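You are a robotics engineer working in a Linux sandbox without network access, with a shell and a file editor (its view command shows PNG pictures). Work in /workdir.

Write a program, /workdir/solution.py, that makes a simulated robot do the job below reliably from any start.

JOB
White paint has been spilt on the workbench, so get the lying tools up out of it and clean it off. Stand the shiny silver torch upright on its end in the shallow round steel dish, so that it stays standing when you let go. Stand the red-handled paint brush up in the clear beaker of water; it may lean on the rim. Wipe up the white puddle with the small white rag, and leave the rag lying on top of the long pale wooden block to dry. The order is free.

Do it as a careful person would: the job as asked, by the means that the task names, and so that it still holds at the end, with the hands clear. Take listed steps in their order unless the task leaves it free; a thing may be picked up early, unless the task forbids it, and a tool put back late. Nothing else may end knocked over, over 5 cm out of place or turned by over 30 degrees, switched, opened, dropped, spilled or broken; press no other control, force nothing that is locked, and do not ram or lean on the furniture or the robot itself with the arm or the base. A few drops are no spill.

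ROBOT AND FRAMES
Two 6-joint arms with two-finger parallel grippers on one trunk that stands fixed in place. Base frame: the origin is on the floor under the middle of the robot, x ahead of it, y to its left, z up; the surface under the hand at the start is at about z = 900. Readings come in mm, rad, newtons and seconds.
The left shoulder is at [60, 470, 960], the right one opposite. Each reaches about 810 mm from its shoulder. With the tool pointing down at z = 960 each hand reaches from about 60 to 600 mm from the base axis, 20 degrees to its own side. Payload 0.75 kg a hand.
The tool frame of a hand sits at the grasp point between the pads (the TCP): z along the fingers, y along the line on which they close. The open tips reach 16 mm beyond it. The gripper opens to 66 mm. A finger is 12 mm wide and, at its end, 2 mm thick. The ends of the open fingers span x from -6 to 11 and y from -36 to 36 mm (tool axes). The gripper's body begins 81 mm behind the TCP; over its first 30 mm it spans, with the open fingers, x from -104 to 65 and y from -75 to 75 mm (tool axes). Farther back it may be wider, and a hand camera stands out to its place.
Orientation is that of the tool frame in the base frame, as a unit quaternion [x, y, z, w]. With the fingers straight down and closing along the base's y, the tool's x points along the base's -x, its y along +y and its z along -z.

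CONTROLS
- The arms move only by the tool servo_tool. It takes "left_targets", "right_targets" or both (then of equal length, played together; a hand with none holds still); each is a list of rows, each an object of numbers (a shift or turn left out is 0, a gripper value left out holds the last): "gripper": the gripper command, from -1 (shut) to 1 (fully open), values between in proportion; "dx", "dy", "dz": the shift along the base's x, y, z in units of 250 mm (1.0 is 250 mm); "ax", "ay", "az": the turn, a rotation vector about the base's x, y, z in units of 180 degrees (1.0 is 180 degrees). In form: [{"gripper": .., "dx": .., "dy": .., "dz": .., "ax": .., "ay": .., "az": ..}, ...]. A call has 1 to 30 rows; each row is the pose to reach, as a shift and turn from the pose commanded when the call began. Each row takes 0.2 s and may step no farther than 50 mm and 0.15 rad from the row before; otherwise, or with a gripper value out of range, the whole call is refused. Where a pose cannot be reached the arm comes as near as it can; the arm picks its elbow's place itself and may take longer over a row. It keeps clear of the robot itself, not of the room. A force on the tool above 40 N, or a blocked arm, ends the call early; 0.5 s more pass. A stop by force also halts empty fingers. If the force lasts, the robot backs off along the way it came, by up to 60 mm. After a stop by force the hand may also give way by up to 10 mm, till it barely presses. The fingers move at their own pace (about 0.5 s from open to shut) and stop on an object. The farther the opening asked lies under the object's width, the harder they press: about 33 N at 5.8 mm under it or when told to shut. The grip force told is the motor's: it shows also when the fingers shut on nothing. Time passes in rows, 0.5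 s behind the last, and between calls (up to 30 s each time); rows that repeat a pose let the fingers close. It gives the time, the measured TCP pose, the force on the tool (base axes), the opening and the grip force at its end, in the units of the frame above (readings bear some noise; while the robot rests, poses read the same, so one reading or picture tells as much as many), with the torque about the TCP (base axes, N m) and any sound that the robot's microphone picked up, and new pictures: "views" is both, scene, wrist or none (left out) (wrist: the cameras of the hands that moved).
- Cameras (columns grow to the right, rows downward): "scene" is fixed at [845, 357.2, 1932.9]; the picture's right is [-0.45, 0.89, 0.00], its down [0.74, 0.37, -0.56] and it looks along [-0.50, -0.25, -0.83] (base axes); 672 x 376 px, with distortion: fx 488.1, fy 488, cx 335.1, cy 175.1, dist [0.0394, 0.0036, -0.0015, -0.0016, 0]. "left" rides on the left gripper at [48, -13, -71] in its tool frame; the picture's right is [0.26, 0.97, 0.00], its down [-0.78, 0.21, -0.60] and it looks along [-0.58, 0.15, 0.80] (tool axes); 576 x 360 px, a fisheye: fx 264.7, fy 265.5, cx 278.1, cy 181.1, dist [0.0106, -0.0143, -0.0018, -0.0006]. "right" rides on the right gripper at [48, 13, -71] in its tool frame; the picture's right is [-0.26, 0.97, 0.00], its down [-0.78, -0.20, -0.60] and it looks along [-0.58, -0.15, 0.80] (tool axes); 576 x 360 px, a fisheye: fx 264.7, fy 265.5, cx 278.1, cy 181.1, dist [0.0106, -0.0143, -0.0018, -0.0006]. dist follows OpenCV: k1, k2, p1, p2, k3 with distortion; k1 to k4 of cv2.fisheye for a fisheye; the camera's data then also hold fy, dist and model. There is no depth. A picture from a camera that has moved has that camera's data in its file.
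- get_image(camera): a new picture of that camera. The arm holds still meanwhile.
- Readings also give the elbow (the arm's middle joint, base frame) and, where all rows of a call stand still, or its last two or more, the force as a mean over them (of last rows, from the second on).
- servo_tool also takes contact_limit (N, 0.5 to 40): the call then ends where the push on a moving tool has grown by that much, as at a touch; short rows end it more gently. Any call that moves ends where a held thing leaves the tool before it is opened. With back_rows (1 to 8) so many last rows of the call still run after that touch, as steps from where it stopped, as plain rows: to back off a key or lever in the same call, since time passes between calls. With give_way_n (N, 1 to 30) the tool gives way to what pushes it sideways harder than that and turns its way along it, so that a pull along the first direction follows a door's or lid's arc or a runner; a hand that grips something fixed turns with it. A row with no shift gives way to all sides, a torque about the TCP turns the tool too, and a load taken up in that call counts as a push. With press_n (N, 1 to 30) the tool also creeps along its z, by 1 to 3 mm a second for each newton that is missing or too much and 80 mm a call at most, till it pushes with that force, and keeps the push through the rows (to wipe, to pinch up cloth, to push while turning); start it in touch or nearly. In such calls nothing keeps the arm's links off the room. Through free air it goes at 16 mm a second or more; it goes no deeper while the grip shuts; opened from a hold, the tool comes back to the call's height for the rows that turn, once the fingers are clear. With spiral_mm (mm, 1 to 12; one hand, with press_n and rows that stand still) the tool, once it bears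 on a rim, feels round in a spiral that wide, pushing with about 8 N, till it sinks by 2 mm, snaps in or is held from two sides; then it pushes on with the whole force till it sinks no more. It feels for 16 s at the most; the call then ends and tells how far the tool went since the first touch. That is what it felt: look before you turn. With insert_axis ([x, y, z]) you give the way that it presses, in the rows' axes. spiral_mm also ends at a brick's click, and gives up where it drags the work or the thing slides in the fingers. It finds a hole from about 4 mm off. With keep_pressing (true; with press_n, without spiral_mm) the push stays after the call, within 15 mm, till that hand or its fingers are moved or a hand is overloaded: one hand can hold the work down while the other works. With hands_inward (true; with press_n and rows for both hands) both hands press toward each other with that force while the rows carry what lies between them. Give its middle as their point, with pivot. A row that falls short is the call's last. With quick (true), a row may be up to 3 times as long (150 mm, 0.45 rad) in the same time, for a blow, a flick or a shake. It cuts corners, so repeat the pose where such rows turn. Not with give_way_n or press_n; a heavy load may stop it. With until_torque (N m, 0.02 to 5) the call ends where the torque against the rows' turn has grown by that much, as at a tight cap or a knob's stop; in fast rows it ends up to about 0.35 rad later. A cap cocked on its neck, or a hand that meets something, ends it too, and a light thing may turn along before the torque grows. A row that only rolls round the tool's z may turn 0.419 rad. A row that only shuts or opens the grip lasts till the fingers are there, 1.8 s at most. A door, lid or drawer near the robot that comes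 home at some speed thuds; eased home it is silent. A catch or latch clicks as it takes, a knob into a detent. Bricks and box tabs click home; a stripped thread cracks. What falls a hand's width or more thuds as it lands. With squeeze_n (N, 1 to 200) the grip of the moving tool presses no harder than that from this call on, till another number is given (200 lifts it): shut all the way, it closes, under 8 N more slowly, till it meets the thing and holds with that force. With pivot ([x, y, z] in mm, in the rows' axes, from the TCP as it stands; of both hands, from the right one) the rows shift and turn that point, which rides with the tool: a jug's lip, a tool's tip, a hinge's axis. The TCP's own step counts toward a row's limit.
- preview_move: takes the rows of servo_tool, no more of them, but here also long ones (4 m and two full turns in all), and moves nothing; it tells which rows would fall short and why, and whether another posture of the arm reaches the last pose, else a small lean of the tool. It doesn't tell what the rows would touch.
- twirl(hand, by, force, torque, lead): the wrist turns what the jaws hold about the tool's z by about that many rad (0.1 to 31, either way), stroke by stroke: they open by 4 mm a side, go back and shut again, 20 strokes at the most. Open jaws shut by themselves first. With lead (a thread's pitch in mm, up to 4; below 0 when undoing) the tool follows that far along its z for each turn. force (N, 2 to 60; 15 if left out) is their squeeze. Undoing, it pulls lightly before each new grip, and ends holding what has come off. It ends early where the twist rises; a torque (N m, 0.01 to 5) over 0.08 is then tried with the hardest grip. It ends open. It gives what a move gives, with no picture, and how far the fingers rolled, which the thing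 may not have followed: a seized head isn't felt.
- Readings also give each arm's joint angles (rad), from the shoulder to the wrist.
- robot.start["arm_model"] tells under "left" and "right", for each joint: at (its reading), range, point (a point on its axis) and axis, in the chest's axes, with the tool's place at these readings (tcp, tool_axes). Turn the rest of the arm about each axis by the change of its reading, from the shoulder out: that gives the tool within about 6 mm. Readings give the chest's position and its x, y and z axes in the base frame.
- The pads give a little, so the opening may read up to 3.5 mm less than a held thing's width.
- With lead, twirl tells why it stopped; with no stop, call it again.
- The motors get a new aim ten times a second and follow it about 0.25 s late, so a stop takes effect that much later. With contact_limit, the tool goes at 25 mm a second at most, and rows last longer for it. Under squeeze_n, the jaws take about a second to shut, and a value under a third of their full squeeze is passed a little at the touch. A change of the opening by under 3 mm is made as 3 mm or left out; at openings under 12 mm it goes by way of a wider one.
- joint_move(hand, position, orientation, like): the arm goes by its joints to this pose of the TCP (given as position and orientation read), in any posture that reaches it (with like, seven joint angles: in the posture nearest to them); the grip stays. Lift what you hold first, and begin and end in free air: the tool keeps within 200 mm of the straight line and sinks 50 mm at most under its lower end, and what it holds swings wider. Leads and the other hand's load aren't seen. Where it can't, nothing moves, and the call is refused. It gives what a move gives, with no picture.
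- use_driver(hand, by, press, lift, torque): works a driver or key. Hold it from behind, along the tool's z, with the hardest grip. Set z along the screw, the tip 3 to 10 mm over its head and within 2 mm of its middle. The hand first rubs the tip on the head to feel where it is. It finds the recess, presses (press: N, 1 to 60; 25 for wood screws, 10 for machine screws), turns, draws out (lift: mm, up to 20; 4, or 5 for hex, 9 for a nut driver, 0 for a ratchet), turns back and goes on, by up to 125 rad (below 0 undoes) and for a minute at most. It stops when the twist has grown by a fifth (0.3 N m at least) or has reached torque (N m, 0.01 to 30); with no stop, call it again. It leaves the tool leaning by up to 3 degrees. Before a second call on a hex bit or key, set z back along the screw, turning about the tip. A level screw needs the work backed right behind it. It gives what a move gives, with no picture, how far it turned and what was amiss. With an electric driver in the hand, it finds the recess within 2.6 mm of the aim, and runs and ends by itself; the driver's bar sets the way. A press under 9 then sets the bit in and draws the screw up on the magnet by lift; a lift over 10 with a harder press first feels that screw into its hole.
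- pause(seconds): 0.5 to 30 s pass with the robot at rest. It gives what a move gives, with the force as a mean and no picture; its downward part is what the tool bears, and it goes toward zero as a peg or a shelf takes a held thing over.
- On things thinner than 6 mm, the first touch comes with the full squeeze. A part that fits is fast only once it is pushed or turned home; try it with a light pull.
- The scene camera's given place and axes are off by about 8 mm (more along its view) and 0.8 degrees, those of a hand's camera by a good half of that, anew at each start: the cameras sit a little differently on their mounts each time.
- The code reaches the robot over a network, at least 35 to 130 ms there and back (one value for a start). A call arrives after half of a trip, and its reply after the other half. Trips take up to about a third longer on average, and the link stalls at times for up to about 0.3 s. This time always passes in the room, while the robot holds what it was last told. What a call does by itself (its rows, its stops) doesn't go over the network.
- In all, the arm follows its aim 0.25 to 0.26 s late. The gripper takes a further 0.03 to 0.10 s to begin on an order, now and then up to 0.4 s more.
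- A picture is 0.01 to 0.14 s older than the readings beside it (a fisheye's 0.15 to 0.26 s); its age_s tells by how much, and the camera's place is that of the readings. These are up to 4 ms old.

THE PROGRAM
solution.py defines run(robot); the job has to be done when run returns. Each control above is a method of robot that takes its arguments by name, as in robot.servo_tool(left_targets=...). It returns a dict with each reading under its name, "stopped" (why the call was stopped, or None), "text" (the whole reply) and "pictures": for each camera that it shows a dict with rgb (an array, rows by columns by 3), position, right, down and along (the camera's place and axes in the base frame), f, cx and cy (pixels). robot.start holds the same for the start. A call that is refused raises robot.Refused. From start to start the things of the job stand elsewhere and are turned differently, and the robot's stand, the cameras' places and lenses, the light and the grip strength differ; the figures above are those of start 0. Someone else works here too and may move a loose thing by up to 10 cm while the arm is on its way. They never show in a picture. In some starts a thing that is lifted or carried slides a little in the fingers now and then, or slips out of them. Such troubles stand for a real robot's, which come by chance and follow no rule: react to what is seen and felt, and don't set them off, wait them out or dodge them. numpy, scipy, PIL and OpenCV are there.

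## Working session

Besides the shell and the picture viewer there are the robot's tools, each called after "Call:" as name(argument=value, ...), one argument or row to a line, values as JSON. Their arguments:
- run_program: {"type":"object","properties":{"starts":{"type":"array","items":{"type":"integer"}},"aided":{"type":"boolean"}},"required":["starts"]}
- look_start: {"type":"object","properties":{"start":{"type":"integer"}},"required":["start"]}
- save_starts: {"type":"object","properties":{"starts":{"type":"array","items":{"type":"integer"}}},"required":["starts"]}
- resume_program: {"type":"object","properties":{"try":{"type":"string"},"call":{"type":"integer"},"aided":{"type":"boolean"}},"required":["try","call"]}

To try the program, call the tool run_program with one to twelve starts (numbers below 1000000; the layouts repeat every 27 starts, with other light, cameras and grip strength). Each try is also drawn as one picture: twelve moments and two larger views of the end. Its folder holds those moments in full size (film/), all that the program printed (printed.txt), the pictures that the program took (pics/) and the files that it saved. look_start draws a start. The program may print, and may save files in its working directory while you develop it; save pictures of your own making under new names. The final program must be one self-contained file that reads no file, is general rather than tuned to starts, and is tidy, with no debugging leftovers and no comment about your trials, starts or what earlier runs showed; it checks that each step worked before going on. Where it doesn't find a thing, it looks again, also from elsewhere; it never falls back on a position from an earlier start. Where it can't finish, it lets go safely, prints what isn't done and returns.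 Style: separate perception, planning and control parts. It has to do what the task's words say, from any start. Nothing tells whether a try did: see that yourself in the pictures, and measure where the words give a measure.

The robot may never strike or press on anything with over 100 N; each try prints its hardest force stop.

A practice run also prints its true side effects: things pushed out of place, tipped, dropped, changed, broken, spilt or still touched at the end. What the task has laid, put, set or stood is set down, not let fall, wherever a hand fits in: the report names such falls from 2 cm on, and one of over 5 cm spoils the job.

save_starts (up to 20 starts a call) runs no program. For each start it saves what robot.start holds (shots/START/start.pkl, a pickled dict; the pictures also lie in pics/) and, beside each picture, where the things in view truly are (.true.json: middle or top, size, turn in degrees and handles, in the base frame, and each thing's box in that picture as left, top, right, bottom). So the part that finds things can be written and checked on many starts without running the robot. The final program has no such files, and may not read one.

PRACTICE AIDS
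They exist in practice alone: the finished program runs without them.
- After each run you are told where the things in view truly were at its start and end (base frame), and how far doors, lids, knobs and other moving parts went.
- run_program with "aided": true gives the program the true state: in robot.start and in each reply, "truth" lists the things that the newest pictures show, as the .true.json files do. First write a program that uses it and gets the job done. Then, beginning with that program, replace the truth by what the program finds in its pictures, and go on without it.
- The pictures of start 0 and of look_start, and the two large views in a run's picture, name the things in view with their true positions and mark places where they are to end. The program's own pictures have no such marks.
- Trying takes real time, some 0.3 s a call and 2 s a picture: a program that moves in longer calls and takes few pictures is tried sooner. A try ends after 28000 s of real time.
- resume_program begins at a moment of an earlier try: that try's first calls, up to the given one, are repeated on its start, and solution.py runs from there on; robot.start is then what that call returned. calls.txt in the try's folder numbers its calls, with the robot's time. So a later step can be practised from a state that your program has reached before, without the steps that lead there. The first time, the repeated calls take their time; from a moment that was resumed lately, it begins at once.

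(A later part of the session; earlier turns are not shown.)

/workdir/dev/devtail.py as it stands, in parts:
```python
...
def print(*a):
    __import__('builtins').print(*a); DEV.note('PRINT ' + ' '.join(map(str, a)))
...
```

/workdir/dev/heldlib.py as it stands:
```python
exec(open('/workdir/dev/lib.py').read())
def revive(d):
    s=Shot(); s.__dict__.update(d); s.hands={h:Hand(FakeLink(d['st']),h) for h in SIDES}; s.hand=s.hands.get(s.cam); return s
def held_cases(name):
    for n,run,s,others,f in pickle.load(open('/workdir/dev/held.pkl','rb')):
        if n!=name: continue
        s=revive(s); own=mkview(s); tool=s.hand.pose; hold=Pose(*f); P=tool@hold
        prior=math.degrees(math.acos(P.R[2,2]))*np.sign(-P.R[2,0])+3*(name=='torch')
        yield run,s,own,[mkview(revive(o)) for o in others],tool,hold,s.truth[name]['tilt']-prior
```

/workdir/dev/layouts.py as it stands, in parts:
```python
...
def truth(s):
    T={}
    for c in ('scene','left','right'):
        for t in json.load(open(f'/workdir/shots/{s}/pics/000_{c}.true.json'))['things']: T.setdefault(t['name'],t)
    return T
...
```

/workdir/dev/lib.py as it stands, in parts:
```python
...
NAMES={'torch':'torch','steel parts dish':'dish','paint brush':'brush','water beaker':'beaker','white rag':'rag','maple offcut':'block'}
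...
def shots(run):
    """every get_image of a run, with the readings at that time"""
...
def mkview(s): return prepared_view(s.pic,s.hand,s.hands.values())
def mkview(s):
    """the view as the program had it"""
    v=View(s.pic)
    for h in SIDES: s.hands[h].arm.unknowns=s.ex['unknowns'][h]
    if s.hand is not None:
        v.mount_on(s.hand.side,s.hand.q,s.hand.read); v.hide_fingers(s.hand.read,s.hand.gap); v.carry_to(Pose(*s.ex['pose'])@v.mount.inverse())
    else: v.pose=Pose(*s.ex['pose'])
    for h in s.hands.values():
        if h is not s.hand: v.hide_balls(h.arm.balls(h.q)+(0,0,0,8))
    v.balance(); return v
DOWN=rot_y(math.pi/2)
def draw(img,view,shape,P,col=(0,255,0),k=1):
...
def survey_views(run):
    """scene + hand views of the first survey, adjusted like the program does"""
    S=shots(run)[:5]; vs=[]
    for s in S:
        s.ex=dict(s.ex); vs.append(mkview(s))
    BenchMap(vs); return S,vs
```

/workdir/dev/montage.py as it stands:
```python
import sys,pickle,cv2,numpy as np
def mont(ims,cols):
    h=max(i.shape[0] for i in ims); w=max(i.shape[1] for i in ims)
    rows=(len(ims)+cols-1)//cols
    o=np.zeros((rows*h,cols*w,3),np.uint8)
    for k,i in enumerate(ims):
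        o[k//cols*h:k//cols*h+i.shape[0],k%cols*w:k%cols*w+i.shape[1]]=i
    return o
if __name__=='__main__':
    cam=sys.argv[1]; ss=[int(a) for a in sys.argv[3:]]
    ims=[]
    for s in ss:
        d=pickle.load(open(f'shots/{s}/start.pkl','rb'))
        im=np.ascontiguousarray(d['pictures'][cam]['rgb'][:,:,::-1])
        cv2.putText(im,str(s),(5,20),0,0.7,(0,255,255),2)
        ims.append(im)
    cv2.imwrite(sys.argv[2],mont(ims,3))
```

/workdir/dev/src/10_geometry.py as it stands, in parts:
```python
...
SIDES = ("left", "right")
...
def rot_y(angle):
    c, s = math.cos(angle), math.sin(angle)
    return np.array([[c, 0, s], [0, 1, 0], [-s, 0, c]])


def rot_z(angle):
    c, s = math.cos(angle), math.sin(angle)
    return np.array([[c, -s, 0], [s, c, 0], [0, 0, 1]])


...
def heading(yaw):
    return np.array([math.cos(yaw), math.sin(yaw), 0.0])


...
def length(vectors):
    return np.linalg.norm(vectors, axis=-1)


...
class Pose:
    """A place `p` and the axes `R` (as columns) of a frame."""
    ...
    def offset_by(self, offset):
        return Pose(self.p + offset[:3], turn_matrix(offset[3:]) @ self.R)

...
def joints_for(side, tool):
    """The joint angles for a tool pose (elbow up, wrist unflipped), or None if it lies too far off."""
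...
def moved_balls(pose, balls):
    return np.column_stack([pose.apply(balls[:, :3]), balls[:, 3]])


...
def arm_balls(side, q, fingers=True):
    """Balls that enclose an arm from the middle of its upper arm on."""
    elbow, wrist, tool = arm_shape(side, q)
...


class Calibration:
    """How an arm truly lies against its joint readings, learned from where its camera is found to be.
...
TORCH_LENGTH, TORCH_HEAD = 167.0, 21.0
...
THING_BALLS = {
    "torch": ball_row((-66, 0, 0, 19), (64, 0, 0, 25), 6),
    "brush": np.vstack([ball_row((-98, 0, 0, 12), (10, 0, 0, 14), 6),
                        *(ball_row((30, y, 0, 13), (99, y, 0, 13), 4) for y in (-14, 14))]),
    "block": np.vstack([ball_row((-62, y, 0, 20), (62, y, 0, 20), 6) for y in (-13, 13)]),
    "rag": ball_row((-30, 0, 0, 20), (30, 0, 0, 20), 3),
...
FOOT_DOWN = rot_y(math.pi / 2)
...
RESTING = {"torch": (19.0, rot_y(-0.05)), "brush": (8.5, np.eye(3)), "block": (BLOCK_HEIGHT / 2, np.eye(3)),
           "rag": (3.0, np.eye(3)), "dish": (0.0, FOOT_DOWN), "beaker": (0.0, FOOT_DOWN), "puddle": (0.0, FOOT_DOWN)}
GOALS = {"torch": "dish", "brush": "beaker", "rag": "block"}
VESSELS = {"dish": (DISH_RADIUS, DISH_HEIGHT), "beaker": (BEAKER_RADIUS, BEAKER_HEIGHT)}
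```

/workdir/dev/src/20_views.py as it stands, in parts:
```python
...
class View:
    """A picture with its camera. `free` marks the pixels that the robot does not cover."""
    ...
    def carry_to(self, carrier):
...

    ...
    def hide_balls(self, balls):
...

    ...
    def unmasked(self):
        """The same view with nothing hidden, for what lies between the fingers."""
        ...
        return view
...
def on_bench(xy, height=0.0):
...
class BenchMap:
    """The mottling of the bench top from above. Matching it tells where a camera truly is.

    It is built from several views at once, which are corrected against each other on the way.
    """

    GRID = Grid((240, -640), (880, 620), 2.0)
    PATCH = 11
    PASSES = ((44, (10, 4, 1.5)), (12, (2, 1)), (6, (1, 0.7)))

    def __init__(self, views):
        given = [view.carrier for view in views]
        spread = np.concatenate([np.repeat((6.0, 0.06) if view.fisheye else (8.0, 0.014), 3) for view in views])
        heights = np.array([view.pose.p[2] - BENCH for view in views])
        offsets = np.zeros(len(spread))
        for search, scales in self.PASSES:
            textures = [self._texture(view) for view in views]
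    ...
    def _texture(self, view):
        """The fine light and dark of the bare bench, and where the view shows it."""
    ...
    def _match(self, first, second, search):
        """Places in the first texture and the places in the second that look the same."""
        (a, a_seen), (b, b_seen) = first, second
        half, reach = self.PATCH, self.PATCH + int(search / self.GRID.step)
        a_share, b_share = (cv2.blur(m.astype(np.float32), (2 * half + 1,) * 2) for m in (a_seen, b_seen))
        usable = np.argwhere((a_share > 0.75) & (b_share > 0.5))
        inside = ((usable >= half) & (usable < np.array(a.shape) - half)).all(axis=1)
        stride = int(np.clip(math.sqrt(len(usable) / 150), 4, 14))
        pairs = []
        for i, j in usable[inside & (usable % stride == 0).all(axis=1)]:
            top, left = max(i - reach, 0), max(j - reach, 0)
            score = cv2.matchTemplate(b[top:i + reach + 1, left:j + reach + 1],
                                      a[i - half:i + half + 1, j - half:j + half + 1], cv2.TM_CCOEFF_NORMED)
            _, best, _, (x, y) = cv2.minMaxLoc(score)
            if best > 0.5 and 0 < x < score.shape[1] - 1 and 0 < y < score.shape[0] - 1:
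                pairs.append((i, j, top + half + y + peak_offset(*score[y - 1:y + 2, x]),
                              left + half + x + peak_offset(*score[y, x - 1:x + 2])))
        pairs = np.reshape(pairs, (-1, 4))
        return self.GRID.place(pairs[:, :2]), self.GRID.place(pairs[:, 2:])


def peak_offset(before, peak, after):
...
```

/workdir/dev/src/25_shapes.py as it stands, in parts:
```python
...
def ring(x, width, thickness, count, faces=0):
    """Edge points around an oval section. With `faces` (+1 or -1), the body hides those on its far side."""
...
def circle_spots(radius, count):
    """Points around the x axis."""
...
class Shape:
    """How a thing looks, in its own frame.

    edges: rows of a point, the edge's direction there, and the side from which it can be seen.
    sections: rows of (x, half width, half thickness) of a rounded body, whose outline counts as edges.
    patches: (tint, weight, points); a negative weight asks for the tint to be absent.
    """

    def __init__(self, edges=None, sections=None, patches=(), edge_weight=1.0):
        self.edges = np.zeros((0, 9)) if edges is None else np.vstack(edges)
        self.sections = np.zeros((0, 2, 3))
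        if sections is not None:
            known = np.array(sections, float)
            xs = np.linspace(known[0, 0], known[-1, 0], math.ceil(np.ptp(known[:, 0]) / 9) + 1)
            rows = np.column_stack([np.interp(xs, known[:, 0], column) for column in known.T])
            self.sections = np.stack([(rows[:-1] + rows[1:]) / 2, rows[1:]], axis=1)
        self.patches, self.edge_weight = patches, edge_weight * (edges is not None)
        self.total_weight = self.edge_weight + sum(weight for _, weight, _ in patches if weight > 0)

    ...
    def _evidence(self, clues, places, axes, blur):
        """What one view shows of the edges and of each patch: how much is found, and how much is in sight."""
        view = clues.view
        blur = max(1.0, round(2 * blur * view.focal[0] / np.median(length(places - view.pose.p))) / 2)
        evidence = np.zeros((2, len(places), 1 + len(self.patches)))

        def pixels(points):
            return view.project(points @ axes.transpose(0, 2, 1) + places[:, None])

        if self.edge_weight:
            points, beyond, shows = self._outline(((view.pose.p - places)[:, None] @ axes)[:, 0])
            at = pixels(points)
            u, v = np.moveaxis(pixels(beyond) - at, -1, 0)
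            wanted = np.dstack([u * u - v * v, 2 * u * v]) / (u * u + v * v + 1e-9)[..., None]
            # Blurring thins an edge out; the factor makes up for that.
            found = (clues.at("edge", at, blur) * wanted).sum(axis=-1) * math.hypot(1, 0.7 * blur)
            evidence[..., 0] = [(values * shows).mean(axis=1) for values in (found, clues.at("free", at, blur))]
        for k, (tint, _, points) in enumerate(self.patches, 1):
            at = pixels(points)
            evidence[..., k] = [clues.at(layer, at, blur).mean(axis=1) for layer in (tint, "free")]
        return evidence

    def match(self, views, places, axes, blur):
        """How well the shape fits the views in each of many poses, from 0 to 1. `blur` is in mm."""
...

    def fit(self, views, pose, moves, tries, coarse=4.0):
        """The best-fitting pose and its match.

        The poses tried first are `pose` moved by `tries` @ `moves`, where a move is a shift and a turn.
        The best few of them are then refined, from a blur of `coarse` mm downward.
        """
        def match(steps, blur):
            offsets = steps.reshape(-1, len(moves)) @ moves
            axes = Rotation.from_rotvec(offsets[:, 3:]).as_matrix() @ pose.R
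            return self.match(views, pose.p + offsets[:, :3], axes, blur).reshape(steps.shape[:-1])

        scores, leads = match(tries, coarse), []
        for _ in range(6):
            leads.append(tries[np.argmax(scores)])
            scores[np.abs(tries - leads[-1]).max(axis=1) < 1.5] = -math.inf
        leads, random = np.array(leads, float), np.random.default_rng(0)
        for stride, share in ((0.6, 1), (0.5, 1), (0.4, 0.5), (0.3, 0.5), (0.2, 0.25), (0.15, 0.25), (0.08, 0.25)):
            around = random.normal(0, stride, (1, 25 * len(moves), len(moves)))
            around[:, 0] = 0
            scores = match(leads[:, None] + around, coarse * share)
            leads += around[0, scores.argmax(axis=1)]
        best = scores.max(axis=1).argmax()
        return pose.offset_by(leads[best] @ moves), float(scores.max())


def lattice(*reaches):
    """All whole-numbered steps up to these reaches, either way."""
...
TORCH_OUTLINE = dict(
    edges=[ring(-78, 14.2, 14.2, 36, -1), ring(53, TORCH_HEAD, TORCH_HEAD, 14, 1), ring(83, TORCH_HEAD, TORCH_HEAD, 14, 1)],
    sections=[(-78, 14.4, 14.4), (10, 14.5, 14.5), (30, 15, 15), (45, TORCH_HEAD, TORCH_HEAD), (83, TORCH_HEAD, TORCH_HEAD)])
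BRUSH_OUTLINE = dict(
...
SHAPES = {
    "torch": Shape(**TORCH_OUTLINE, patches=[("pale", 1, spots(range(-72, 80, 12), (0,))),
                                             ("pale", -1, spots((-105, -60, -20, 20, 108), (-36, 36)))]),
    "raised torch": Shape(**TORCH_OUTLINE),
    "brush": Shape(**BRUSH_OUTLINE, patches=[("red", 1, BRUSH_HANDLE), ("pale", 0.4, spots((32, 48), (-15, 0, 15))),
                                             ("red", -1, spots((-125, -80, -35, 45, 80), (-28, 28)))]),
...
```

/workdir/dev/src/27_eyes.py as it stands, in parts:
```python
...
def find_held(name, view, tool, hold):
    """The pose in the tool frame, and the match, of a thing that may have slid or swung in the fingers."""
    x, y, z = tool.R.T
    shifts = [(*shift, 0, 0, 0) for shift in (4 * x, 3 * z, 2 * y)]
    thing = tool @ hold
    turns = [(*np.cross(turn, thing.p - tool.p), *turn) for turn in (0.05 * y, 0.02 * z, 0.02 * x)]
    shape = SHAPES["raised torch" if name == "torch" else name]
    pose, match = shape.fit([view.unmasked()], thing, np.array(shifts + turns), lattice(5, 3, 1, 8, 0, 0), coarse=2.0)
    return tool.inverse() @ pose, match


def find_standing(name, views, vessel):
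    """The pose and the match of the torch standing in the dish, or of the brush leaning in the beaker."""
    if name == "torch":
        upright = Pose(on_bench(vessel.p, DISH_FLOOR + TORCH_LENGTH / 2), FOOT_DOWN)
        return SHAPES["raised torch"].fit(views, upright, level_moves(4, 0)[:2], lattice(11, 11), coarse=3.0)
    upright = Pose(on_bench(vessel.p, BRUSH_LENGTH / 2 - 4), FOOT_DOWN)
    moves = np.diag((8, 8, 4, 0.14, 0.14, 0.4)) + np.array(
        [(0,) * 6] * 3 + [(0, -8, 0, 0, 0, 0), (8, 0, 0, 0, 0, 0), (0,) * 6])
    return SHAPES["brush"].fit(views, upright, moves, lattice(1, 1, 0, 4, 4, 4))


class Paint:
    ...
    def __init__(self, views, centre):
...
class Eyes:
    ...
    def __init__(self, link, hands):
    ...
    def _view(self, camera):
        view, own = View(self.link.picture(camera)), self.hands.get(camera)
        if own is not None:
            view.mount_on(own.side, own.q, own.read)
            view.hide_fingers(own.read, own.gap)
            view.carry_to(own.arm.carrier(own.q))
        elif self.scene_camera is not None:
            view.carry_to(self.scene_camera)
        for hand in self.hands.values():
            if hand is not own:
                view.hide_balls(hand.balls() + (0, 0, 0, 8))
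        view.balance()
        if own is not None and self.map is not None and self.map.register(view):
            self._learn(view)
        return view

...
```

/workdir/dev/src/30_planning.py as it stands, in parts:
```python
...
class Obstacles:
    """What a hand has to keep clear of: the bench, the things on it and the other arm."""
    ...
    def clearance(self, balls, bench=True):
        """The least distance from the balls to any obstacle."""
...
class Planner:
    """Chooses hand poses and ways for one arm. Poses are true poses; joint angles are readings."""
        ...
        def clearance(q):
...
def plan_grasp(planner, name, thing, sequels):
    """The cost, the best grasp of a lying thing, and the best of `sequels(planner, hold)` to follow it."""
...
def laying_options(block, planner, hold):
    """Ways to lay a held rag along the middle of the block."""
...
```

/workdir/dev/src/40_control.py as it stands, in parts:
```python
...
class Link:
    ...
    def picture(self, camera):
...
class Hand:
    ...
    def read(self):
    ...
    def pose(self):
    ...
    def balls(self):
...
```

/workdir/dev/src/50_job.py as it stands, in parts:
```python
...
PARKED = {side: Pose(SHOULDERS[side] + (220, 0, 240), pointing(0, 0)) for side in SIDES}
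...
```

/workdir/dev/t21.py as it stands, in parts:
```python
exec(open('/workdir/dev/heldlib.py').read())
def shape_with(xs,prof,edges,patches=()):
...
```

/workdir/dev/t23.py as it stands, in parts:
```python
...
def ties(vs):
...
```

View /workdir/view/m0.png

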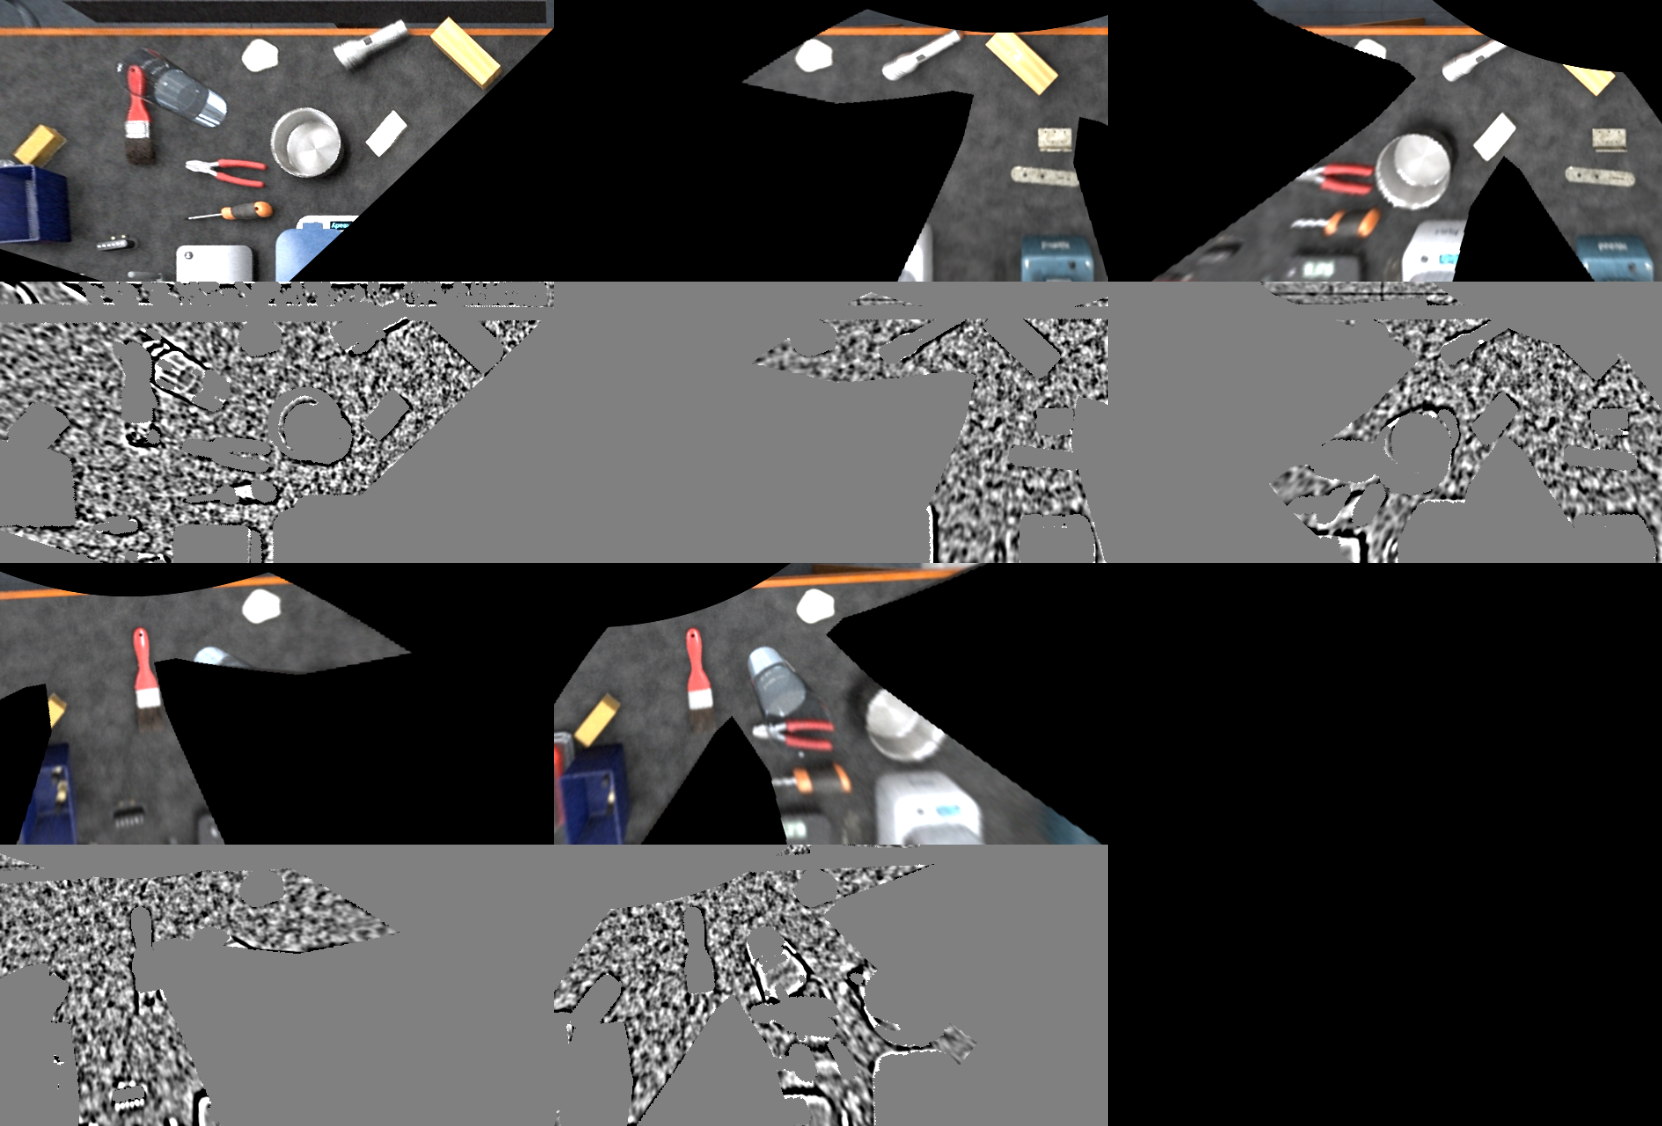

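```bash
cd /workdir
cat > dev/t24.py <<'EOF'
exec(open('/workdir/dev/t23.py').read().split("if __name__")[0])
S=shots('/workdir/runs/034_start6')[:5]; vs=[mkview(s) for s in S]; m=BenchMap.__new__(BenchMap); tx=[m._texture(v) for v in vs]
for search in (44,80):
  for i,j in ((0,3),(0,4),(1,3),(0,1)):
    t=time.time(); a,b=m._match(tx[i],tx[j],search); d=b-a
    near=length(a[:,None]-a)<45; agree=(near&(length(d[:,None]-d)<7)).sum(1)>=4
    print(search,i,j,len(a),'agree',agree.sum(),'%.2fs'%(time.time()-t),'range',d[agree].min(0) if agree.any() else '',d[agree].max(0) if agree.any() else '')
EOF
python dev/t24.py
```

```text
44 0 3 121 agree 99 0.02s range [-26.2   4.1] [42.3 42.6]
44 0 4 52 agree 30 0.01s range [ 5.  12.7] [42.6 28.4]
44 1 3 79 agree 40 0.01s range [-36.7 -34.3] [ 3.  28.1]
44 0 1 116 agree 96 0.01s range [ 14.7 -17.4] [42.9 -4.9]
80 0 3 169 agree 102 0.02s range [-26.2   4.2] [45.4 54.5]
80 0 4 117 agree 61 0.02s range [ 6.3 12.7] [58.8 46.9]
80 1 3 201 agree 128 0.02s range [-69.5 -34.3] [71.7 36.1]
80 0 1 153 agree 87 0.02s range [ 26.3 -21.6] [52.4 -5.5]
```

```bash
cd /workdir && python - <<'EOF'
p='dev/src/20_views.py'; s=open(p).read()
s=s.replace("PASSES = ((44, (10, 4, 1.5)), (12, (2, 1)), (6, (1, 0.7)))","# Each pass: how far a patch is sought, and the misfits beyond which a match counts less and less.\n    PASSES = ((90, (40, 15, 6)), (40, (15, 6, 2)), (12, (3, 1)), (6, (1, 0.7)))")
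s=s.replace("""        pairs = np.reshape(pairs, (-1, 4))
""","""        pairs = np.reshape(pairs, (-1, 4))
        agree = cv2.findHomography(pairs[:, :2], pairs[:, 2:], cv2.RANSAC, 2.0)[1] if len(pairs) > 8 else None
        pairs = pairs[:0] if agree is None else pairs[agree[:, 0] > 0]
""")
open(p,'w').write(s)
EOF
cat > dev/t24.py <<'EOF'
exec(open('/workdir/dev/t23.py').read().split("if __name__")[0])
rng=np.random.default_rng(1)
for run in ['024_start0','025_start2','025_start4','034_start1','034_start6','034_start7','034_start9','034_start10']:
    S=shots('/workdir/runs/'+run)[:5]; vs=[mkview(s) for s in S]; t=time.time(); BenchMap(vs); print(run,ties(vs),'%.1fs'%(time.time()-t),(vs[0].pose.p-View(S[0].pic).pose.p).round()); good=[v.carrier for v in vs]; o=[]
    for trial in range(5):
        off=[np.r_[rng.normal(0,6,3),rng.normal(0,.012,3)]]+[x for _ in range(2) for x in [np.r_[rng.normal(0,5,3),rng.normal(0,.06,3)]]*2]
        for v,g,x in zip(vs,good,off): v.carry_to(g.offset_by(x))
        BenchMap(vs); n=[int(t.split(':')[1].split('/')[0]) for t in ties(vs).split()[:4]]; o.append('%d(%.0f)'%(min(n),max(np.degrees(length(x[3:])) for x in off)))
    print('     stress',' '.join(o))
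EOF
python dev/t24.py
```

```text
024_start0 01:114/128 02:114/127 03:167/181 04:130/149 12:146/159 13:93/113 14:81/92 23:137/170 24:61/102 34:161/170 2.7s [-6.  0. -4.]
     stress 112(2) 112(8) 117(4) 116(4) 116(7)
025_start2 01:89/123 02:127/164 03:132/145 04:128/165 12:144/158 13:78/99 14:63/81 23:134/149 24:92/119 34:153/162 2.6s [-8. 11. -1.]
     stress 86(6) 83(10) 83(5) 87(7) 78(6)
025_start4 01:143/163 02:103/122 03:165/191 04:123/155 12:162/168 13:134/146 14:137/148 23:139/152 24:58/73 34:155/162 2.5s [ 2.  4. -9.]
     stress 97(7) 104(7) 104(7) 107(9) 101(7)
034_start1 01:129/163 02:120/154 03:127/151 04:120/137 12:126/153 13:90/119 14:88/128 23:68/95 24:28/60 34:135/148 2.4s [-0.  5. -2.]
     stress 115(4) 119(7) 109(5) 120(5) 118(7)
034_start6 01:152/167 02:113/128 03:97/148 04:57/97 12:151/160 13:147/163 14:127/128 23:85/134 24:37/58 34:131/160 2.4s [-6. -6.  2.]
     stress 67(10) 67(6) 67(5) 59(6) 60(8)
034_start7 01:57/109 02:62/109 03:121/172 04:95/124 12:132/148 13:91/118 14:95/117 23:116/144 24:95/122 34:134/143 2.5s [ 2. -0.  0.]
     stress 57(8) 52(9) 55(10) 59(5) 55(8)
034_start9 01:90/134 02:89/129 03:125/136 04:116/142 12:112/135 13:115/155 14:95/122 23:92/111 24:47/85 34:142/146 2.5s [-1. -4. -0.]
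     stress 96(6) 92(9) 94(10) 89(9) 89(11)
034_start10 01:107/130 02:137/167 03:139/161 04:143/168 12:140/170 13:107/131 14:94/98 23:130/147 24:98/129 34:150/160 2.6s [ 2. -5. -0.]
     stress 101(10) 105(8) 102(7) 103(4) 101(8)
```

```bash
cd /workdir && python - <<'EOF'
p='dev/src/25_shapes.py'; s=open(p).read()
s=s.replace('''    sections: rows of (x, half width, half thickness) of a rounded body, whose outline counts as edges.
''','''    sections: rows of (x, half width, half thickness) of a rounded body, whose outline counts as edges.
    stations: the x between which that outline is sampled; every 9 mm if left out.
''')
s=s.replace("def __init__(self, edges=None, sections=None, patches=(), edge_weight=1.0):","def __init__(self, edges=None, sections=None, stations=None, patches=(), edge_weight=1.0):")
s=s.replace('''            xs = np.linspace(known[0, 0], known[-1, 0], math.ceil(np.ptp(known[:, 0]) / 9) + 1)
            rows = np.column_stack([np.interp(xs, known[:, 0], column) for column in known.T])
''','''            if stations is None:
                stations = np.linspace(known[0, 0], known[-1, 0], math.ceil(np.ptp(known[:, 0]) / 9) + 1)
            rows = np.column_stack([np.interp(stations, known[:, 0], column) for column in known.T])
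''')
s=s.replace("blur = max(1.0, round(2 * blur * view.focal[0] / np.median(length(places - view.pose.p))) / 2)",
"blur = 1.4 ** max(0, round(math.log(blur * view.focal[0] / np.median(length(places - view.pose.p)), 1.4)))")
s=s.replace('''    edges=[ring(-78, 14.2, 14.2, 36, -1), ring(53, TORCH_HEAD, TORCH_HEAD, 14, 1), ring(83, TORCH_HEAD, TORCH_HEAD, 14, 1)],
    sections=[(-78, 14.4, 14.4), (10, 14.5, 14.5), (30, 15, 15), (45, TORCH_HEAD, TORCH_HEAD), (83, TORCH_HEAD, TORCH_HEAD)])''',
'''    edges=[ring(-78, 14.2, 14.2, 24, -1), *(ring(x, TORCH_HEAD, TORCH_HEAD, 14, 1) for x in (53, 83))],
    sections=[(x, radius, radius) for x, radius in ((-78, 14.7), (27, 14.7), (47, TORCH_HEAD), (83, TORCH_HEAD))])''')
s=s.replace('''    "raised torch": Shape(**TORCH_OUTLINE),
''','''    # The hand's camera is close to the tail, which then fills much of the picture.
    "held torch": Shape(**TORCH_OUTLINE, stations=np.geomspace(40, 201, 36) - 118),
    # Upright, its sides mirror the bench and only its end is bright.
    "standing torch": Shape(**TORCH_OUTLINE, patches=[("pale", 0.3, circle_spots(7, 6) - (80, 0, 0))]),
''')
open(p,'w').write(s)
p='dev/src/27_eyes.py'; s=open(p).read()
s=s.replace('SHAPES["raised torch" if name == "torch" else name]','SHAPES["held torch" if name == "torch" else name]').replace('SHAPES["raised torch"].fit','SHAPES["standing torch"].fit')
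s=s.replace('''        for hand in self.hands.values():
            if hand is not own:
                view.hide_balls(hand.balls() + (0, 0, 0, 8))
''','''        for hand in self.hands.values():
            view.hide_balls(moved_balls(hand.pose, hand.load) if hand is own else hand.balls() + (0, 0, 0, 8))
''')
open(p,'w').write(s)
p='dev/lib.py'; s=open(p).read()
s=s.replace("""    for h in s.hands.values():
        if h is not s.hand: v.hide_balls(h.arm.balls(h.q)+(0,0,0,8))
""","""    for h in s.hands.values():
        if h.side in s.ex.get('holds',{}): n,p,R=s.ex['holds'][h.side]; h.held,h.hold=n,Pose(p,R)
        v.hide_balls(moved_balls(h.pose,h.load) if h is s.hand else h.balls()+(0,0,0,8))
""")
open(p,'w').write(s)
EOF
cat > dev/t25.py <<'EOF'
exec(open('/workdir/dev/heldlib.py').read())
rng=np.random.default_rng(0)
for name in ('torch','brush'):
  for run,s,own,others,tool,hold,e in held_cases(name):
    if name=='brush' and not others: continue
    T=s.truth[name]['tilt']; o='%s %s %3d'%(name,run[1:].replace('_start','_'),s.i)
    def swing(h):
        P=tool@h; return math.degrees(math.acos(P.R[2,2]))*np.sign(-P.R[2,0])+3*(name=='torch')
    h0,m=find_held(name,own,tool,hold); o+=' err %3.0f m%.2f | slips'%(swing(h0)-T,m)
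    for k in range(3):
        a=rng.uniform(-.35,.35); wrong=Pose((rng.uniform(-15,15),0,rng.uniform(-6,6)),rot_y(a))@h0
        h,m=find_held(name,own,tool,wrong); o+=' (%3.0f)%3.0f %3.0fmm m%.2f'%(math.degrees(a),swing(h)-T,length(h.p-h0.p),m)
    print(o)
EOF
python dev/t25.py
```

```text
torch 24_0  35 err  -3 m0.37 | slips (  5) -4   0mm m0.37 (-19) -4   0mm m0.37 (  4) -4   0mm m0.37
torch 24_0  42 err  -1 m0.37 | slips ( 17) -1   0mm m0.37 ( 14) -1   0mm m0.37 (-13) -1   0mm m0.37
torch 24_0  48 err   0 m0.33 | slips ( -8) -0   1mm m0.33 (-15) -0   1mm m0.33 (  5) -0   7mm m0.34
torch 25_2  48 err  -4 m0.37 | slips ( 19) -4   0mm m0.37 (  8) -4   0mm m0.37 (  9) -4   0mm m0.37
torch 25_2  53 err  -0 m0.28 | slips ( -1) -0   7mm m0.29 ( -6) -0   7mm m0.29 (  4)  1  11mm m0.29
torch 25_2  59 err  -1 m0.33 | slips ( 16) -2   1mm m0.32 (-17) -1   0mm m0.33 (-10) -1   0mm m0.33
torch 25_4  34 err  -4 m0.37 | slips ( -7) -5   0mm m0.37 ( 12) -6   0mm m0.38 ( -4) -4   0mm m0.37
torch 25_4  39 err  -1 m0.32 | slips (  3)  0   0mm m0.33 (-12) -1  10mm m0.31 (-16)  0   0mm m0.33
torch 25_4  44 err   0 m0.38 | slips ( -2)  0   1mm m0.38 ( -3)  0   0mm m0.37 ( 18)  0   0mm m0.37
torch 25_4  50 err  -1 m0.37 | slips ( -0) -1   0mm m0.37 ( -3) -1   9mm m0.36 ( 17) -1   0mm m0.37
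torch 34_1  35 err  -2 m0.50 | slips ( 17) -3   1mm m0.49 ( 15) -4   1mm m0.49 (-14) -3   1mm m0.49
torch 34_1  42 err   0 m0.37 | slips ( 13)  0   0mm m0.36 ( 12)  0   0mm m0.37 (  2)  0   0mm m0.36
torch 34_1  47 err  -1 m0.34 | slips (-18) -1   1mm m0.35 (-19) -1   1mm m0.34 ( 10) -1   1mm m0.34
torch 34_1  52 err  -0 m0.36 | slips (-17) -0   0mm m0.37 ( -6) -0   0mm m0.36 (  2) -0   0mm m0.36
torch 34_10  35 err  -2 m0.33 | slips ( 16) -2   0mm m0.33 ( -8) -2   1mm m0.33 ( 12) -1   1mm m0.35
torch 34_10  41 err  -0 m0.35 | slips ( -3) -0   0mm m0.35 ( 18) -0   0mm m0.35 (  4) -0   0mm m0.35
torch 34_10  48 err   0 m0.38 | slips ( -4)  0   0mm m0.37 ( 13)  0   0mm m0.38 (-20)  0   0mm m0.37
torch 34_10  95 err  -3 m0.33 | slips (  6) -3   0mm m0.34 ( 18) -3   0mm m0.34 (-18) -3   0mm m0.34
torch 34_10 100 err  -0 m0.35 | slips ( -0) -0   0mm m0.35 ( -8)  0   0mm m0.35 ( 15) -0   0mm m0.35
torch 34_10 105 err  -0 m0.34 | slips ( 20) 35  31mm m0.37 ( 15) -1   0mm m0.35 ( 18) -0   0mm m0.35
torch 34_10 111 err  -3 m0.28 | slips ( 14) 35  22mm m0.32 (  7) -2   3mm m0.33 ( -4) -2   3mm m0.31
torch 34_6  34 err  -3 m0.42 | slips (  3) -0   8mm m0.42 (  1) -3   0mm m0.42 (  3) -3   1mm m0.42
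torch 34_6  39 err  -0 m0.36 | slips ( 19) -0   0mm m0.37 (-13) -0   0mm m0.36 (  3) -1  13mm m0.35
torch 34_6  46 err  -0 m0.40 | slips (-17) -1   0mm m0.40 (-13) -1   0mm m0.39 (  9) -0   0mm m0.40
torch 34_7  34 err  -1 m0.42 | slips ( 15) -1   0mm m0.41 ( 11) -1   0mm m0.41 (-17) -1   0mm m0.41
torch 34_7  41 err  -0 m0.39 | slips (  5) -0   0mm m0.38 (  7) -0   0mm m0.38 ( -2)  0   0mm m0.39
torch 34_7  47 err  -0 m0.36 | slips (-16) -0   0mm m0.36 ( 12)  0   0mm m0.36 (-13) -0   0mm m0.36
torch 34_9  35 err  -3 m0.32 | slips ( -1) -4   0mm m0.32 (  6) -2   1mm m0.33 ( 13) -4   0mm m0.32
torch 34_9  40 err  -0 m0.30 | slips ( 20) -1   0mm m0.30 ( -3) -1   0mm m0.30 (  8) -1   0mm m0.29
torch 34_9  47 err  -1 m0.32 | slips ( -7) -1   2mm m0.31 ( -6) -1   0mm m0.31 (-16) -1   0mm m0.32
brush 24_0 234 err  -1 m0.59 | slips ( 10) -1   0mm m0.59 (  8) -1   1mm m0.59 ( 14) -1   0mm m0.59
brush 24_0 239 err  -0 m0.60 | slips ( 19) -0   0mm m0.60 ( 17) -0   1mm m0.60 (  8) -0   0mm m0.60
brush 25_2 156 err  -1 m0.61 | slips (  3) -1   0mm m0.61 (-17) -1   0mm m0.61 ( -3) -1   0mm m0.61
brush 25_4 136 err  -1 m0.62 | slips ( 17) -1   0mm m0.62 ( 16) -1   0mm m0.62 (  8) -1   0mm m0.62
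brush 34_1 151 err  -1 m0.62 | slips (  1) -1   0mm m0.62 ( -6) -0   0mm m0.62 ( 10) -1   0mm m0.62
brush 34_10 218 err   1 m0.62 | slips (-15)  1   0mm m0.62 (-12)  0   0mm m0.62 ( -1)  1   0mm m0.63
brush 34_6 122 err   1 m0.62 | slips (  8)  1   0mm m0.62 (  7)  1   0mm m0.61 ( 18)  1   0mm m0.62
brush 34_7 186 err  -1 m0.59 | slips (-19) -1   1mm m0.60 ( 12) -1   0mm m0.60 (  2) -1   0mm m0.59
brush 34_9 202 err  -0 m0.60 | slips (  9) -0   0mm m0.60 (-17)  0   0mm m0.60 ( -4) -0   0mm m0.60
```

```bash
cd /workdir && python - <<'EOF'
p='dev/src/25_shapes.py'; s=open(p).read()
s=s.replace("def fit(self, views, pose, moves, tries, coarse=4.0):","def fit(self, views, pose, moves, tries, coarse=4.0, reluctance=0.0):")
s=s.replace('''        The best few of them are then refined, from a blur of `coarse` mm downward.
''','''        The best few of them are then refined, from a blur of `coarse` mm downward.
        Each step away from `pose` takes `reluctance` off the match.
''')
s=s.replace("            return self.match(views, pose.p + offsets[:, :3], axes, blur).reshape(steps.shape[:-1])\n",
"            matches = self.match(views, pose.p + offsets[:, :3], axes, blur)\n            return matches.reshape(steps.shape[:-1]) - reluctance * length(steps)\n")
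open(p,'w').write(s)
p='dev/src/27_eyes.py'; s=open(p).read()
s=s.replace("    pose, match = shape.fit([view.unmasked()], thing, np.array(shifts + turns), lattice(5, 3, 1, 8, 0, 0), coarse=2.0)",
"    pose, match = shape.fit([view.unmasked()], thing, np.array(shifts + turns), lattice(6, 3, 1, 10, 0, 0),\n                            coarse=2.0, reluctance=0.007)")
open(p,'w').write(s)
EOF
python dev/t25.py | awk '{print}' | python -c "
import sys,re
for l in sys.stdin:
    e=[int(x) for x in re.findall(r'(?:err|\)) *(-?\d+)',l)]; m=[float(x) for x in re.findall(r' m(\d\.\d+)',l)]
    if max(map(abs,e))>4 or min(m)<.24: print(l.rstrip())
"
cat > dev/t26.py <<'EOF'
exec(open('/workdir/dev/lib.py').read())
V={w:Shape(**TORCH_OUTLINE,patches=[("pale",w,circle_spots(7,6)-(80,0,0))]) for w in (0.001,0.3)}
V['ring']=Shape(**TORCH_OUTLINE,patches=[("pale",.4,circle_spots(7,6)-(80,0,0)),("pale",-.3,circle_spots(26,10)-(80,0,0))])
for run in ['024_start0','025_start2','025_start4','034_start1','034_start6','034_start7','034_start9','034_start10']:
    S=shots('/workdir/runs/'+run); sets=[('empty',survey_views('/workdir/runs/'+run)[1],5)]
    for k,s in enumerate(S):
        if 'stand torch' in s.notes and len(sets)<3: sets.append(('own',[mkview(s)],k) if len(sets)==1 and run!='034_start10' or s.i==120 else ('survey',[mkview(x) for x in S[k-4:k+1]],k))
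    for tag,vs,k in sets:
        dish=Pose(*S[k].ex['things']['dish']); o='%s %s'%(run,tag)
        for w,sh in V.items():
            SHAPES['standing torch']=sh; P,m=find_standing('torch',vs,dish); o+=' | m%.2f d%s'%(m,(P.p-S[k].truth['torch']['centre'])[:2].round().astype(int) if tag!='empty' else '')
        print(o)
EOF
python dev/t26.py
```

```text
torch 34_10 105 err  -0 m0.34 | slips ( 20) 35  30mm m0.31 ( 15) -0   0mm m0.31 ( 18) -0   0mm m0.29
024_start0 empty | m0.09 d | m0.15 d | m0.10 d
024_start0 own | m0.26 d[6 2] | m0.43 d[5 2] | m0.39 d[4 0]
025_start2 empty | m0.06 d | m0.17 d | m0.18 d
025_start2 own | m0.25 d[ -8 -10] | m0.42 d[ -8 -10] | m0.35 d[-7 -6]
025_start4 empty | m0.03 d | m0.14 d | m0.15 d
025_start4 own | m0.26 d[14 -3] | m0.43 d[14 -3] | m0.29 d[-46  22]
034_start1 empty | m0.04 d | m0.07 d | m0.04 d
034_start1 own | m0.20 d[  7 -18] | m0.36 d[ 17 -72] | m0.30 d[ 14 -74]
034_start6 empty | m0.06 d | m0.09 d | m0.09 d
034_start6 own | m0.33 d[-1  1] | m0.49 d[-1  1] | m0.47 d[-1  0]
034_start7 empty | m0.04 d | m0.11 d | m0.12 d
034_start7 own | m0.24 d[0 1] | m0.40 d[-1  1] | m0.23 d[0 1]
034_start9 empty | m0.04 d | m0.10 d | m0.11 d
034_start9 own | m0.25 d[-3  0] | m0.42 d[-4  9] | m0.33 d[-4  9]
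034_start10 empty | m0.05 d | m0.21 d | m0.23 d
034_start10 own | m0.30 d[ 6 -4] | m0.46 d[ 6 -4] | m0.29 d[ 6 -4]
```

```bash
cd /workdir && python - <<'EOF'
p='dev/src/25_shapes.py'; s=open(p).read()
s=s.replace('''    # Upright, its sides mirror the bench and only its end is bright.
    "standing torch": Shape(**TORCH_OUTLINE, patches=[("pale", 0.3, circle_spots(7, 6) - (80, 0, 0))]),
''','''    # Upright, it mirrors the bench and has no tint of its own.
    "standing torch": Shape(**TORCH_OUTLINE),
''')
open(p,'w').write(s)
EOF
grep "block" runs/034_start9/notes.txt | cut -c1-120; cat dev/tplan2.py; sed -n 1,30p dev/layouts.py
```

```text
19 t19 rest block n48 l0 m0.82 at[368 305 910] y-17 t-0 d[-1  1  0] ty163.0 tt0
111 t158 rest block n3 l0 m0.30 at[365 318 910] y10 t-0 d[-4 14  0] ty163.0 tt0
111 t158 rest block n27 l0 m0.12 at[435 260 910] y100 t-0 d[ 66 -44   0] ty163.0 tt0
115 t162 rest block n3 l0 m0.30 at[365 318 910] y10 t-0 d[-4 14  0] ty163.0 tt0
115 t162 rest block n27 l0 m0.13 at[437 269 910] y160 t-0 d[ 68 -35   0] ty163.0 tt0
115 t162 PRINT Setback: the block is no longer in sight.
143 t200 rest block n3 l0 m0.82 at[368 305 910] y163 t-0 d[-1  1  0] ty163.0 tt0
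165 t233 rest block n3 l0 m0.80 at[367 304 910] y164 t-0 d[-2  0  0] ty163.0 tt0
exec(open('/workdir/dev/tplan.py').read().split("if __name__")[0])
TB=[s for s in TORCH_STYLES if s[3]==0]; BB=[s for s in BRUSH_STYLES if s[3]==0]
for s in (1,8,11,12):
    c,g,pl,P=plan(things(s),'torch','left',TB,torch_options,'dish'); h=g.hold
    print(s,'c%.1f tilt%.1f s%.0f g%s p%s'%(c,math.asin(h.R[2,0]),h.inverse().p[0],P.joints(g.tool)[2:].round(1),P.joints(pl.seat)[2:].round(1)))
rng=np.random.default_rng(0)
for name,side,B,AB,opt,tgt in (('torch','left',TB,TORCH_STYLES,torch_options,'dish'),('brush','right',BB,BRUSH_STYLES,brush_options,'beaker')):
  for mv in (name,tgt):
    cb=[];ca=[]
    for k in range(160):
        T=things(k%27); 
        for _ in range(100):
            U=dict(T); U[mv]=Pose(T[mv].p+heading(rng.uniform(0,6.3))*rng.uniform(40,100),T[mv].R)
            if U[mv].p[0]<T['rag'].p[0]-215: continue
            bl=moved_balls(U[mv],THING_BALLS[mv]) if mv in THING_BALLS else np.array([[*U[mv].p[:2],915,VESSELS[mv][0]]])
            if Obstacles(U,np.array([[0,0,0,1.]]),[mv]).clearance(bl,bench=False)>0: break
        cb.append(plan(U,name,side,B,opt,tgt)[0]); ca.append(plan(U,name,side,AB,opt,tgt)[0])
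    cb=np.array(cb);ca=np.array(ca)
    print(name,'moved',mv,'B inf',np.isinf(cb).mean(),'>10',(cb>10).mean(),'AB inf',np.isinf(ca).mean(),(ca>10).mean())
import json,pickle,math
import numpy as np
def truth(s):
    T={}
    for c in ('scene','left','right'):
        for t in json.load(open(f'/workdir/shots/{s}/pics/000_{c}.true.json'))['things']: T.setdefault(t['name'],t)
    return T
if __name__=='__main__':
    for s in range(27):
        T=truth(s); o='%2d'%s
        for n in ['torch','steel parts dish','paint brush','water beaker','white rag','maple offcut']:
            t=T.get(n); o+=' | -' if t is None else ' | %3d %4d'%tuple(t['centre'][:2])+(' %4d'%t['yaw'] if n in('torch','paint brush','maple offcut') else '')
        print(o)
    for s in (0,2):
        for n,t in truth(s).items():
            if 'string' in n or 'screw' in n and 'driver' not in n: continue
            if s==0 or n not in truth(0): print(s,n,t.get('centre'),t.get('size'),t.get('yaw'))
    print(truth(0)['torch'],truth(0)['paint brush'],truth(0)['steel parts dish'],truth(0)['water beaker'])
```

```bash
cd /workdir && cat > dev/tplan3.py <<'EOF'
exec(open('/workdir/dev/lib.py').read())
from layouts import truth
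def things(s):
    T={NAMES[n]:t for n,t in truth(s).items() if n in NAMES}; out={}
    for n,t in T.items():
        h,R=RESTING[n]; out[n]=Pose(on_bench(t['centre'][:2],h),rot_z(math.radians(t.get('yaw') or 139))@R)
    r=out['rag'].p; out['puddle']=Pose(on_bench((r[0]-187,r[1]-291)),FOOT_DOWN); return out
PARK={s:joints_for(s,PARKED[s]) for s in SIDES}
def planner(T,side,without): return Planner(Calibration(side),PARK[side],Obstacles(T,arm_balls([s for s in SIDES if s!=side][0],PARK[[s for s in SIDES if s!=side][0]]),(without,)))
def plan(T,name):
    seq=partial(wiping_options,T['puddle']) if name=='rag' else partial(standing_options,name,T[GOALS[name]])
    c,g,q,side=min([(*plan_grasp(planner(T,s,name),name,T[name],seq),s) for s in SIDES],key=cost_of)
    if name=='rag' and g is not None: c+=min(laying_options(T['block'],planner(T,side,name),g.hold),key=cost_of)[0]
    return c,g,q,side
def moved(T,mv,rng,turn=0):
    for _ in range(200):
        U=dict(T); U[mv]=Pose(T[mv].p+heading(rng.uniform(0,6.3))*rng.uniform(40,100),rot_z(rng.uniform(-turn,turn))@T[mv].R)
        if U[mv].p[0]<T['rag'].p[0]-240+VESSELS.get(mv,(25,))[0]: continue
        bl=moved_balls(U[mv],THING_BALLS[mv]) if mv in THING_BALLS else np.array([[*U[mv].p[:2],915,VESSELS[mv][0]]])
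        if Obstacles(U,np.array([[0,0,0,1.]]),[mv]).clearance(bl,bench=False)>0: return U
if __name__=='__main__':
    name=sys.argv[1]; rng=np.random.default_rng(0); t=time.time()
    print(name,' '.join('%d:%s%.0f'%(s,r[3][0],r[0]) for s in range(27) for r in [plan(things(s),name)]),'%.0fs'%(time.time()-t))
    for mv in (name,GOALS[name]):
        cs=[]; bad=[]
        for k in range(81):
            U=moved(things(k%27),mv,rng,.4); c=plan(U,name)[0]; cs.append(c)
            if c>25: bad.append('%d:%s%d>%s c%.0f'%(k%27,U[name].p[:2].astype(int),math.degrees(U[name].yaw),U[GOALS[name]].p[:2].astype(int),c))
        cs=np.array(cs); print('  moved',mv,'inf',np.isinf(cs).sum(),'>10',(cs>10).sum(),'of',len(cs),'; '.join(bad))
EOF
(python dev/tplan3.py torch > /tmp/a.txt & python dev/tplan3.py brush > /tmp/b.txt; python dev/tplan3.py rag >> /tmp/b.txt; wait); cat /tmp/a.txt /tmp/b.txt
```

```text
torch 0:l1 1:l16 2:l1 3:l1 4:l1 5:l1 6:l1 7:l1 8:l8 9:l2 10:l1 11:l10 12:l10 13:l1 14:l1 15:l1 16:l7 17:l1 18:l1 19:l1 20:l4 21:l1 22:l1 23:l3 24:l3 25:l1 26:l6 3s
  moved torch inf 8 >10 15 of 81 1:[477  97]85>[609  85] cinf; 16:[499 183]147>[634  44] cinf; 18:[486  52]-101>[598  99] cinf; 1:[422  63]98>[609  85] cinf; 10:[408 109]-152>[490  30] cinf; 11:[494 157]129>[670  91] cinf; 11:[476 149]132>[670  91] cinf; 25:[419  69]-105>[540  80] cinf
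  moved dish inf 4 >10 8 of 81 16:[434 257]127>[694  -5] cinf; 11:[402 181]118>[762  75] cinf; 16:[434 257]127>[649 -44] cinf; 19:[369  57]-88>[473 112] cinf
brush 0:r1 1:r1 2:r1 3:r1 4:r2 5:r2 6:r1 7:r1 8:r5 9:r1 10:r2 11:r2 12:r3 13:r6 14:r1 15:r1 16:r2 17:r2 18:r2 19:r1 20:r9 21:r2 22:r1 23:r1 24:r1 25:r1 26:r3 3s
  moved brush inf 2 >10 7 of 81 16:[ 603 -283]-61>[ 536 -124] cinf; 8:[ 435 -176]-162>[495 -81] cinf
  moved beaker inf 3 >10 3 of 81 0:[ 343 -238]171>[ 431 -186] cinf; 20:[ 471 -291]-159>[ 490 -196] cinf; 0:[ 343 -238]171>[ 427 -172] cinf
rag 0:l4 1:l2 2:l2 3:l3 4:l2 5:l4 6:l2 7:l2 8:l2 9:l2 10:l3 11:l2 12:l3 13:l6 14:l2 15:l3 16:l6 17:l2 18:l2 19:l4 20:l3 21:l3 22:l3 23:l1 24:l2 25:l3 26:l2 3s
  moved rag inf 1 >10 5 of 81 2:[520 176]161>[302 467] cinf
  moved block inf 0 >10 0 of 81 
```

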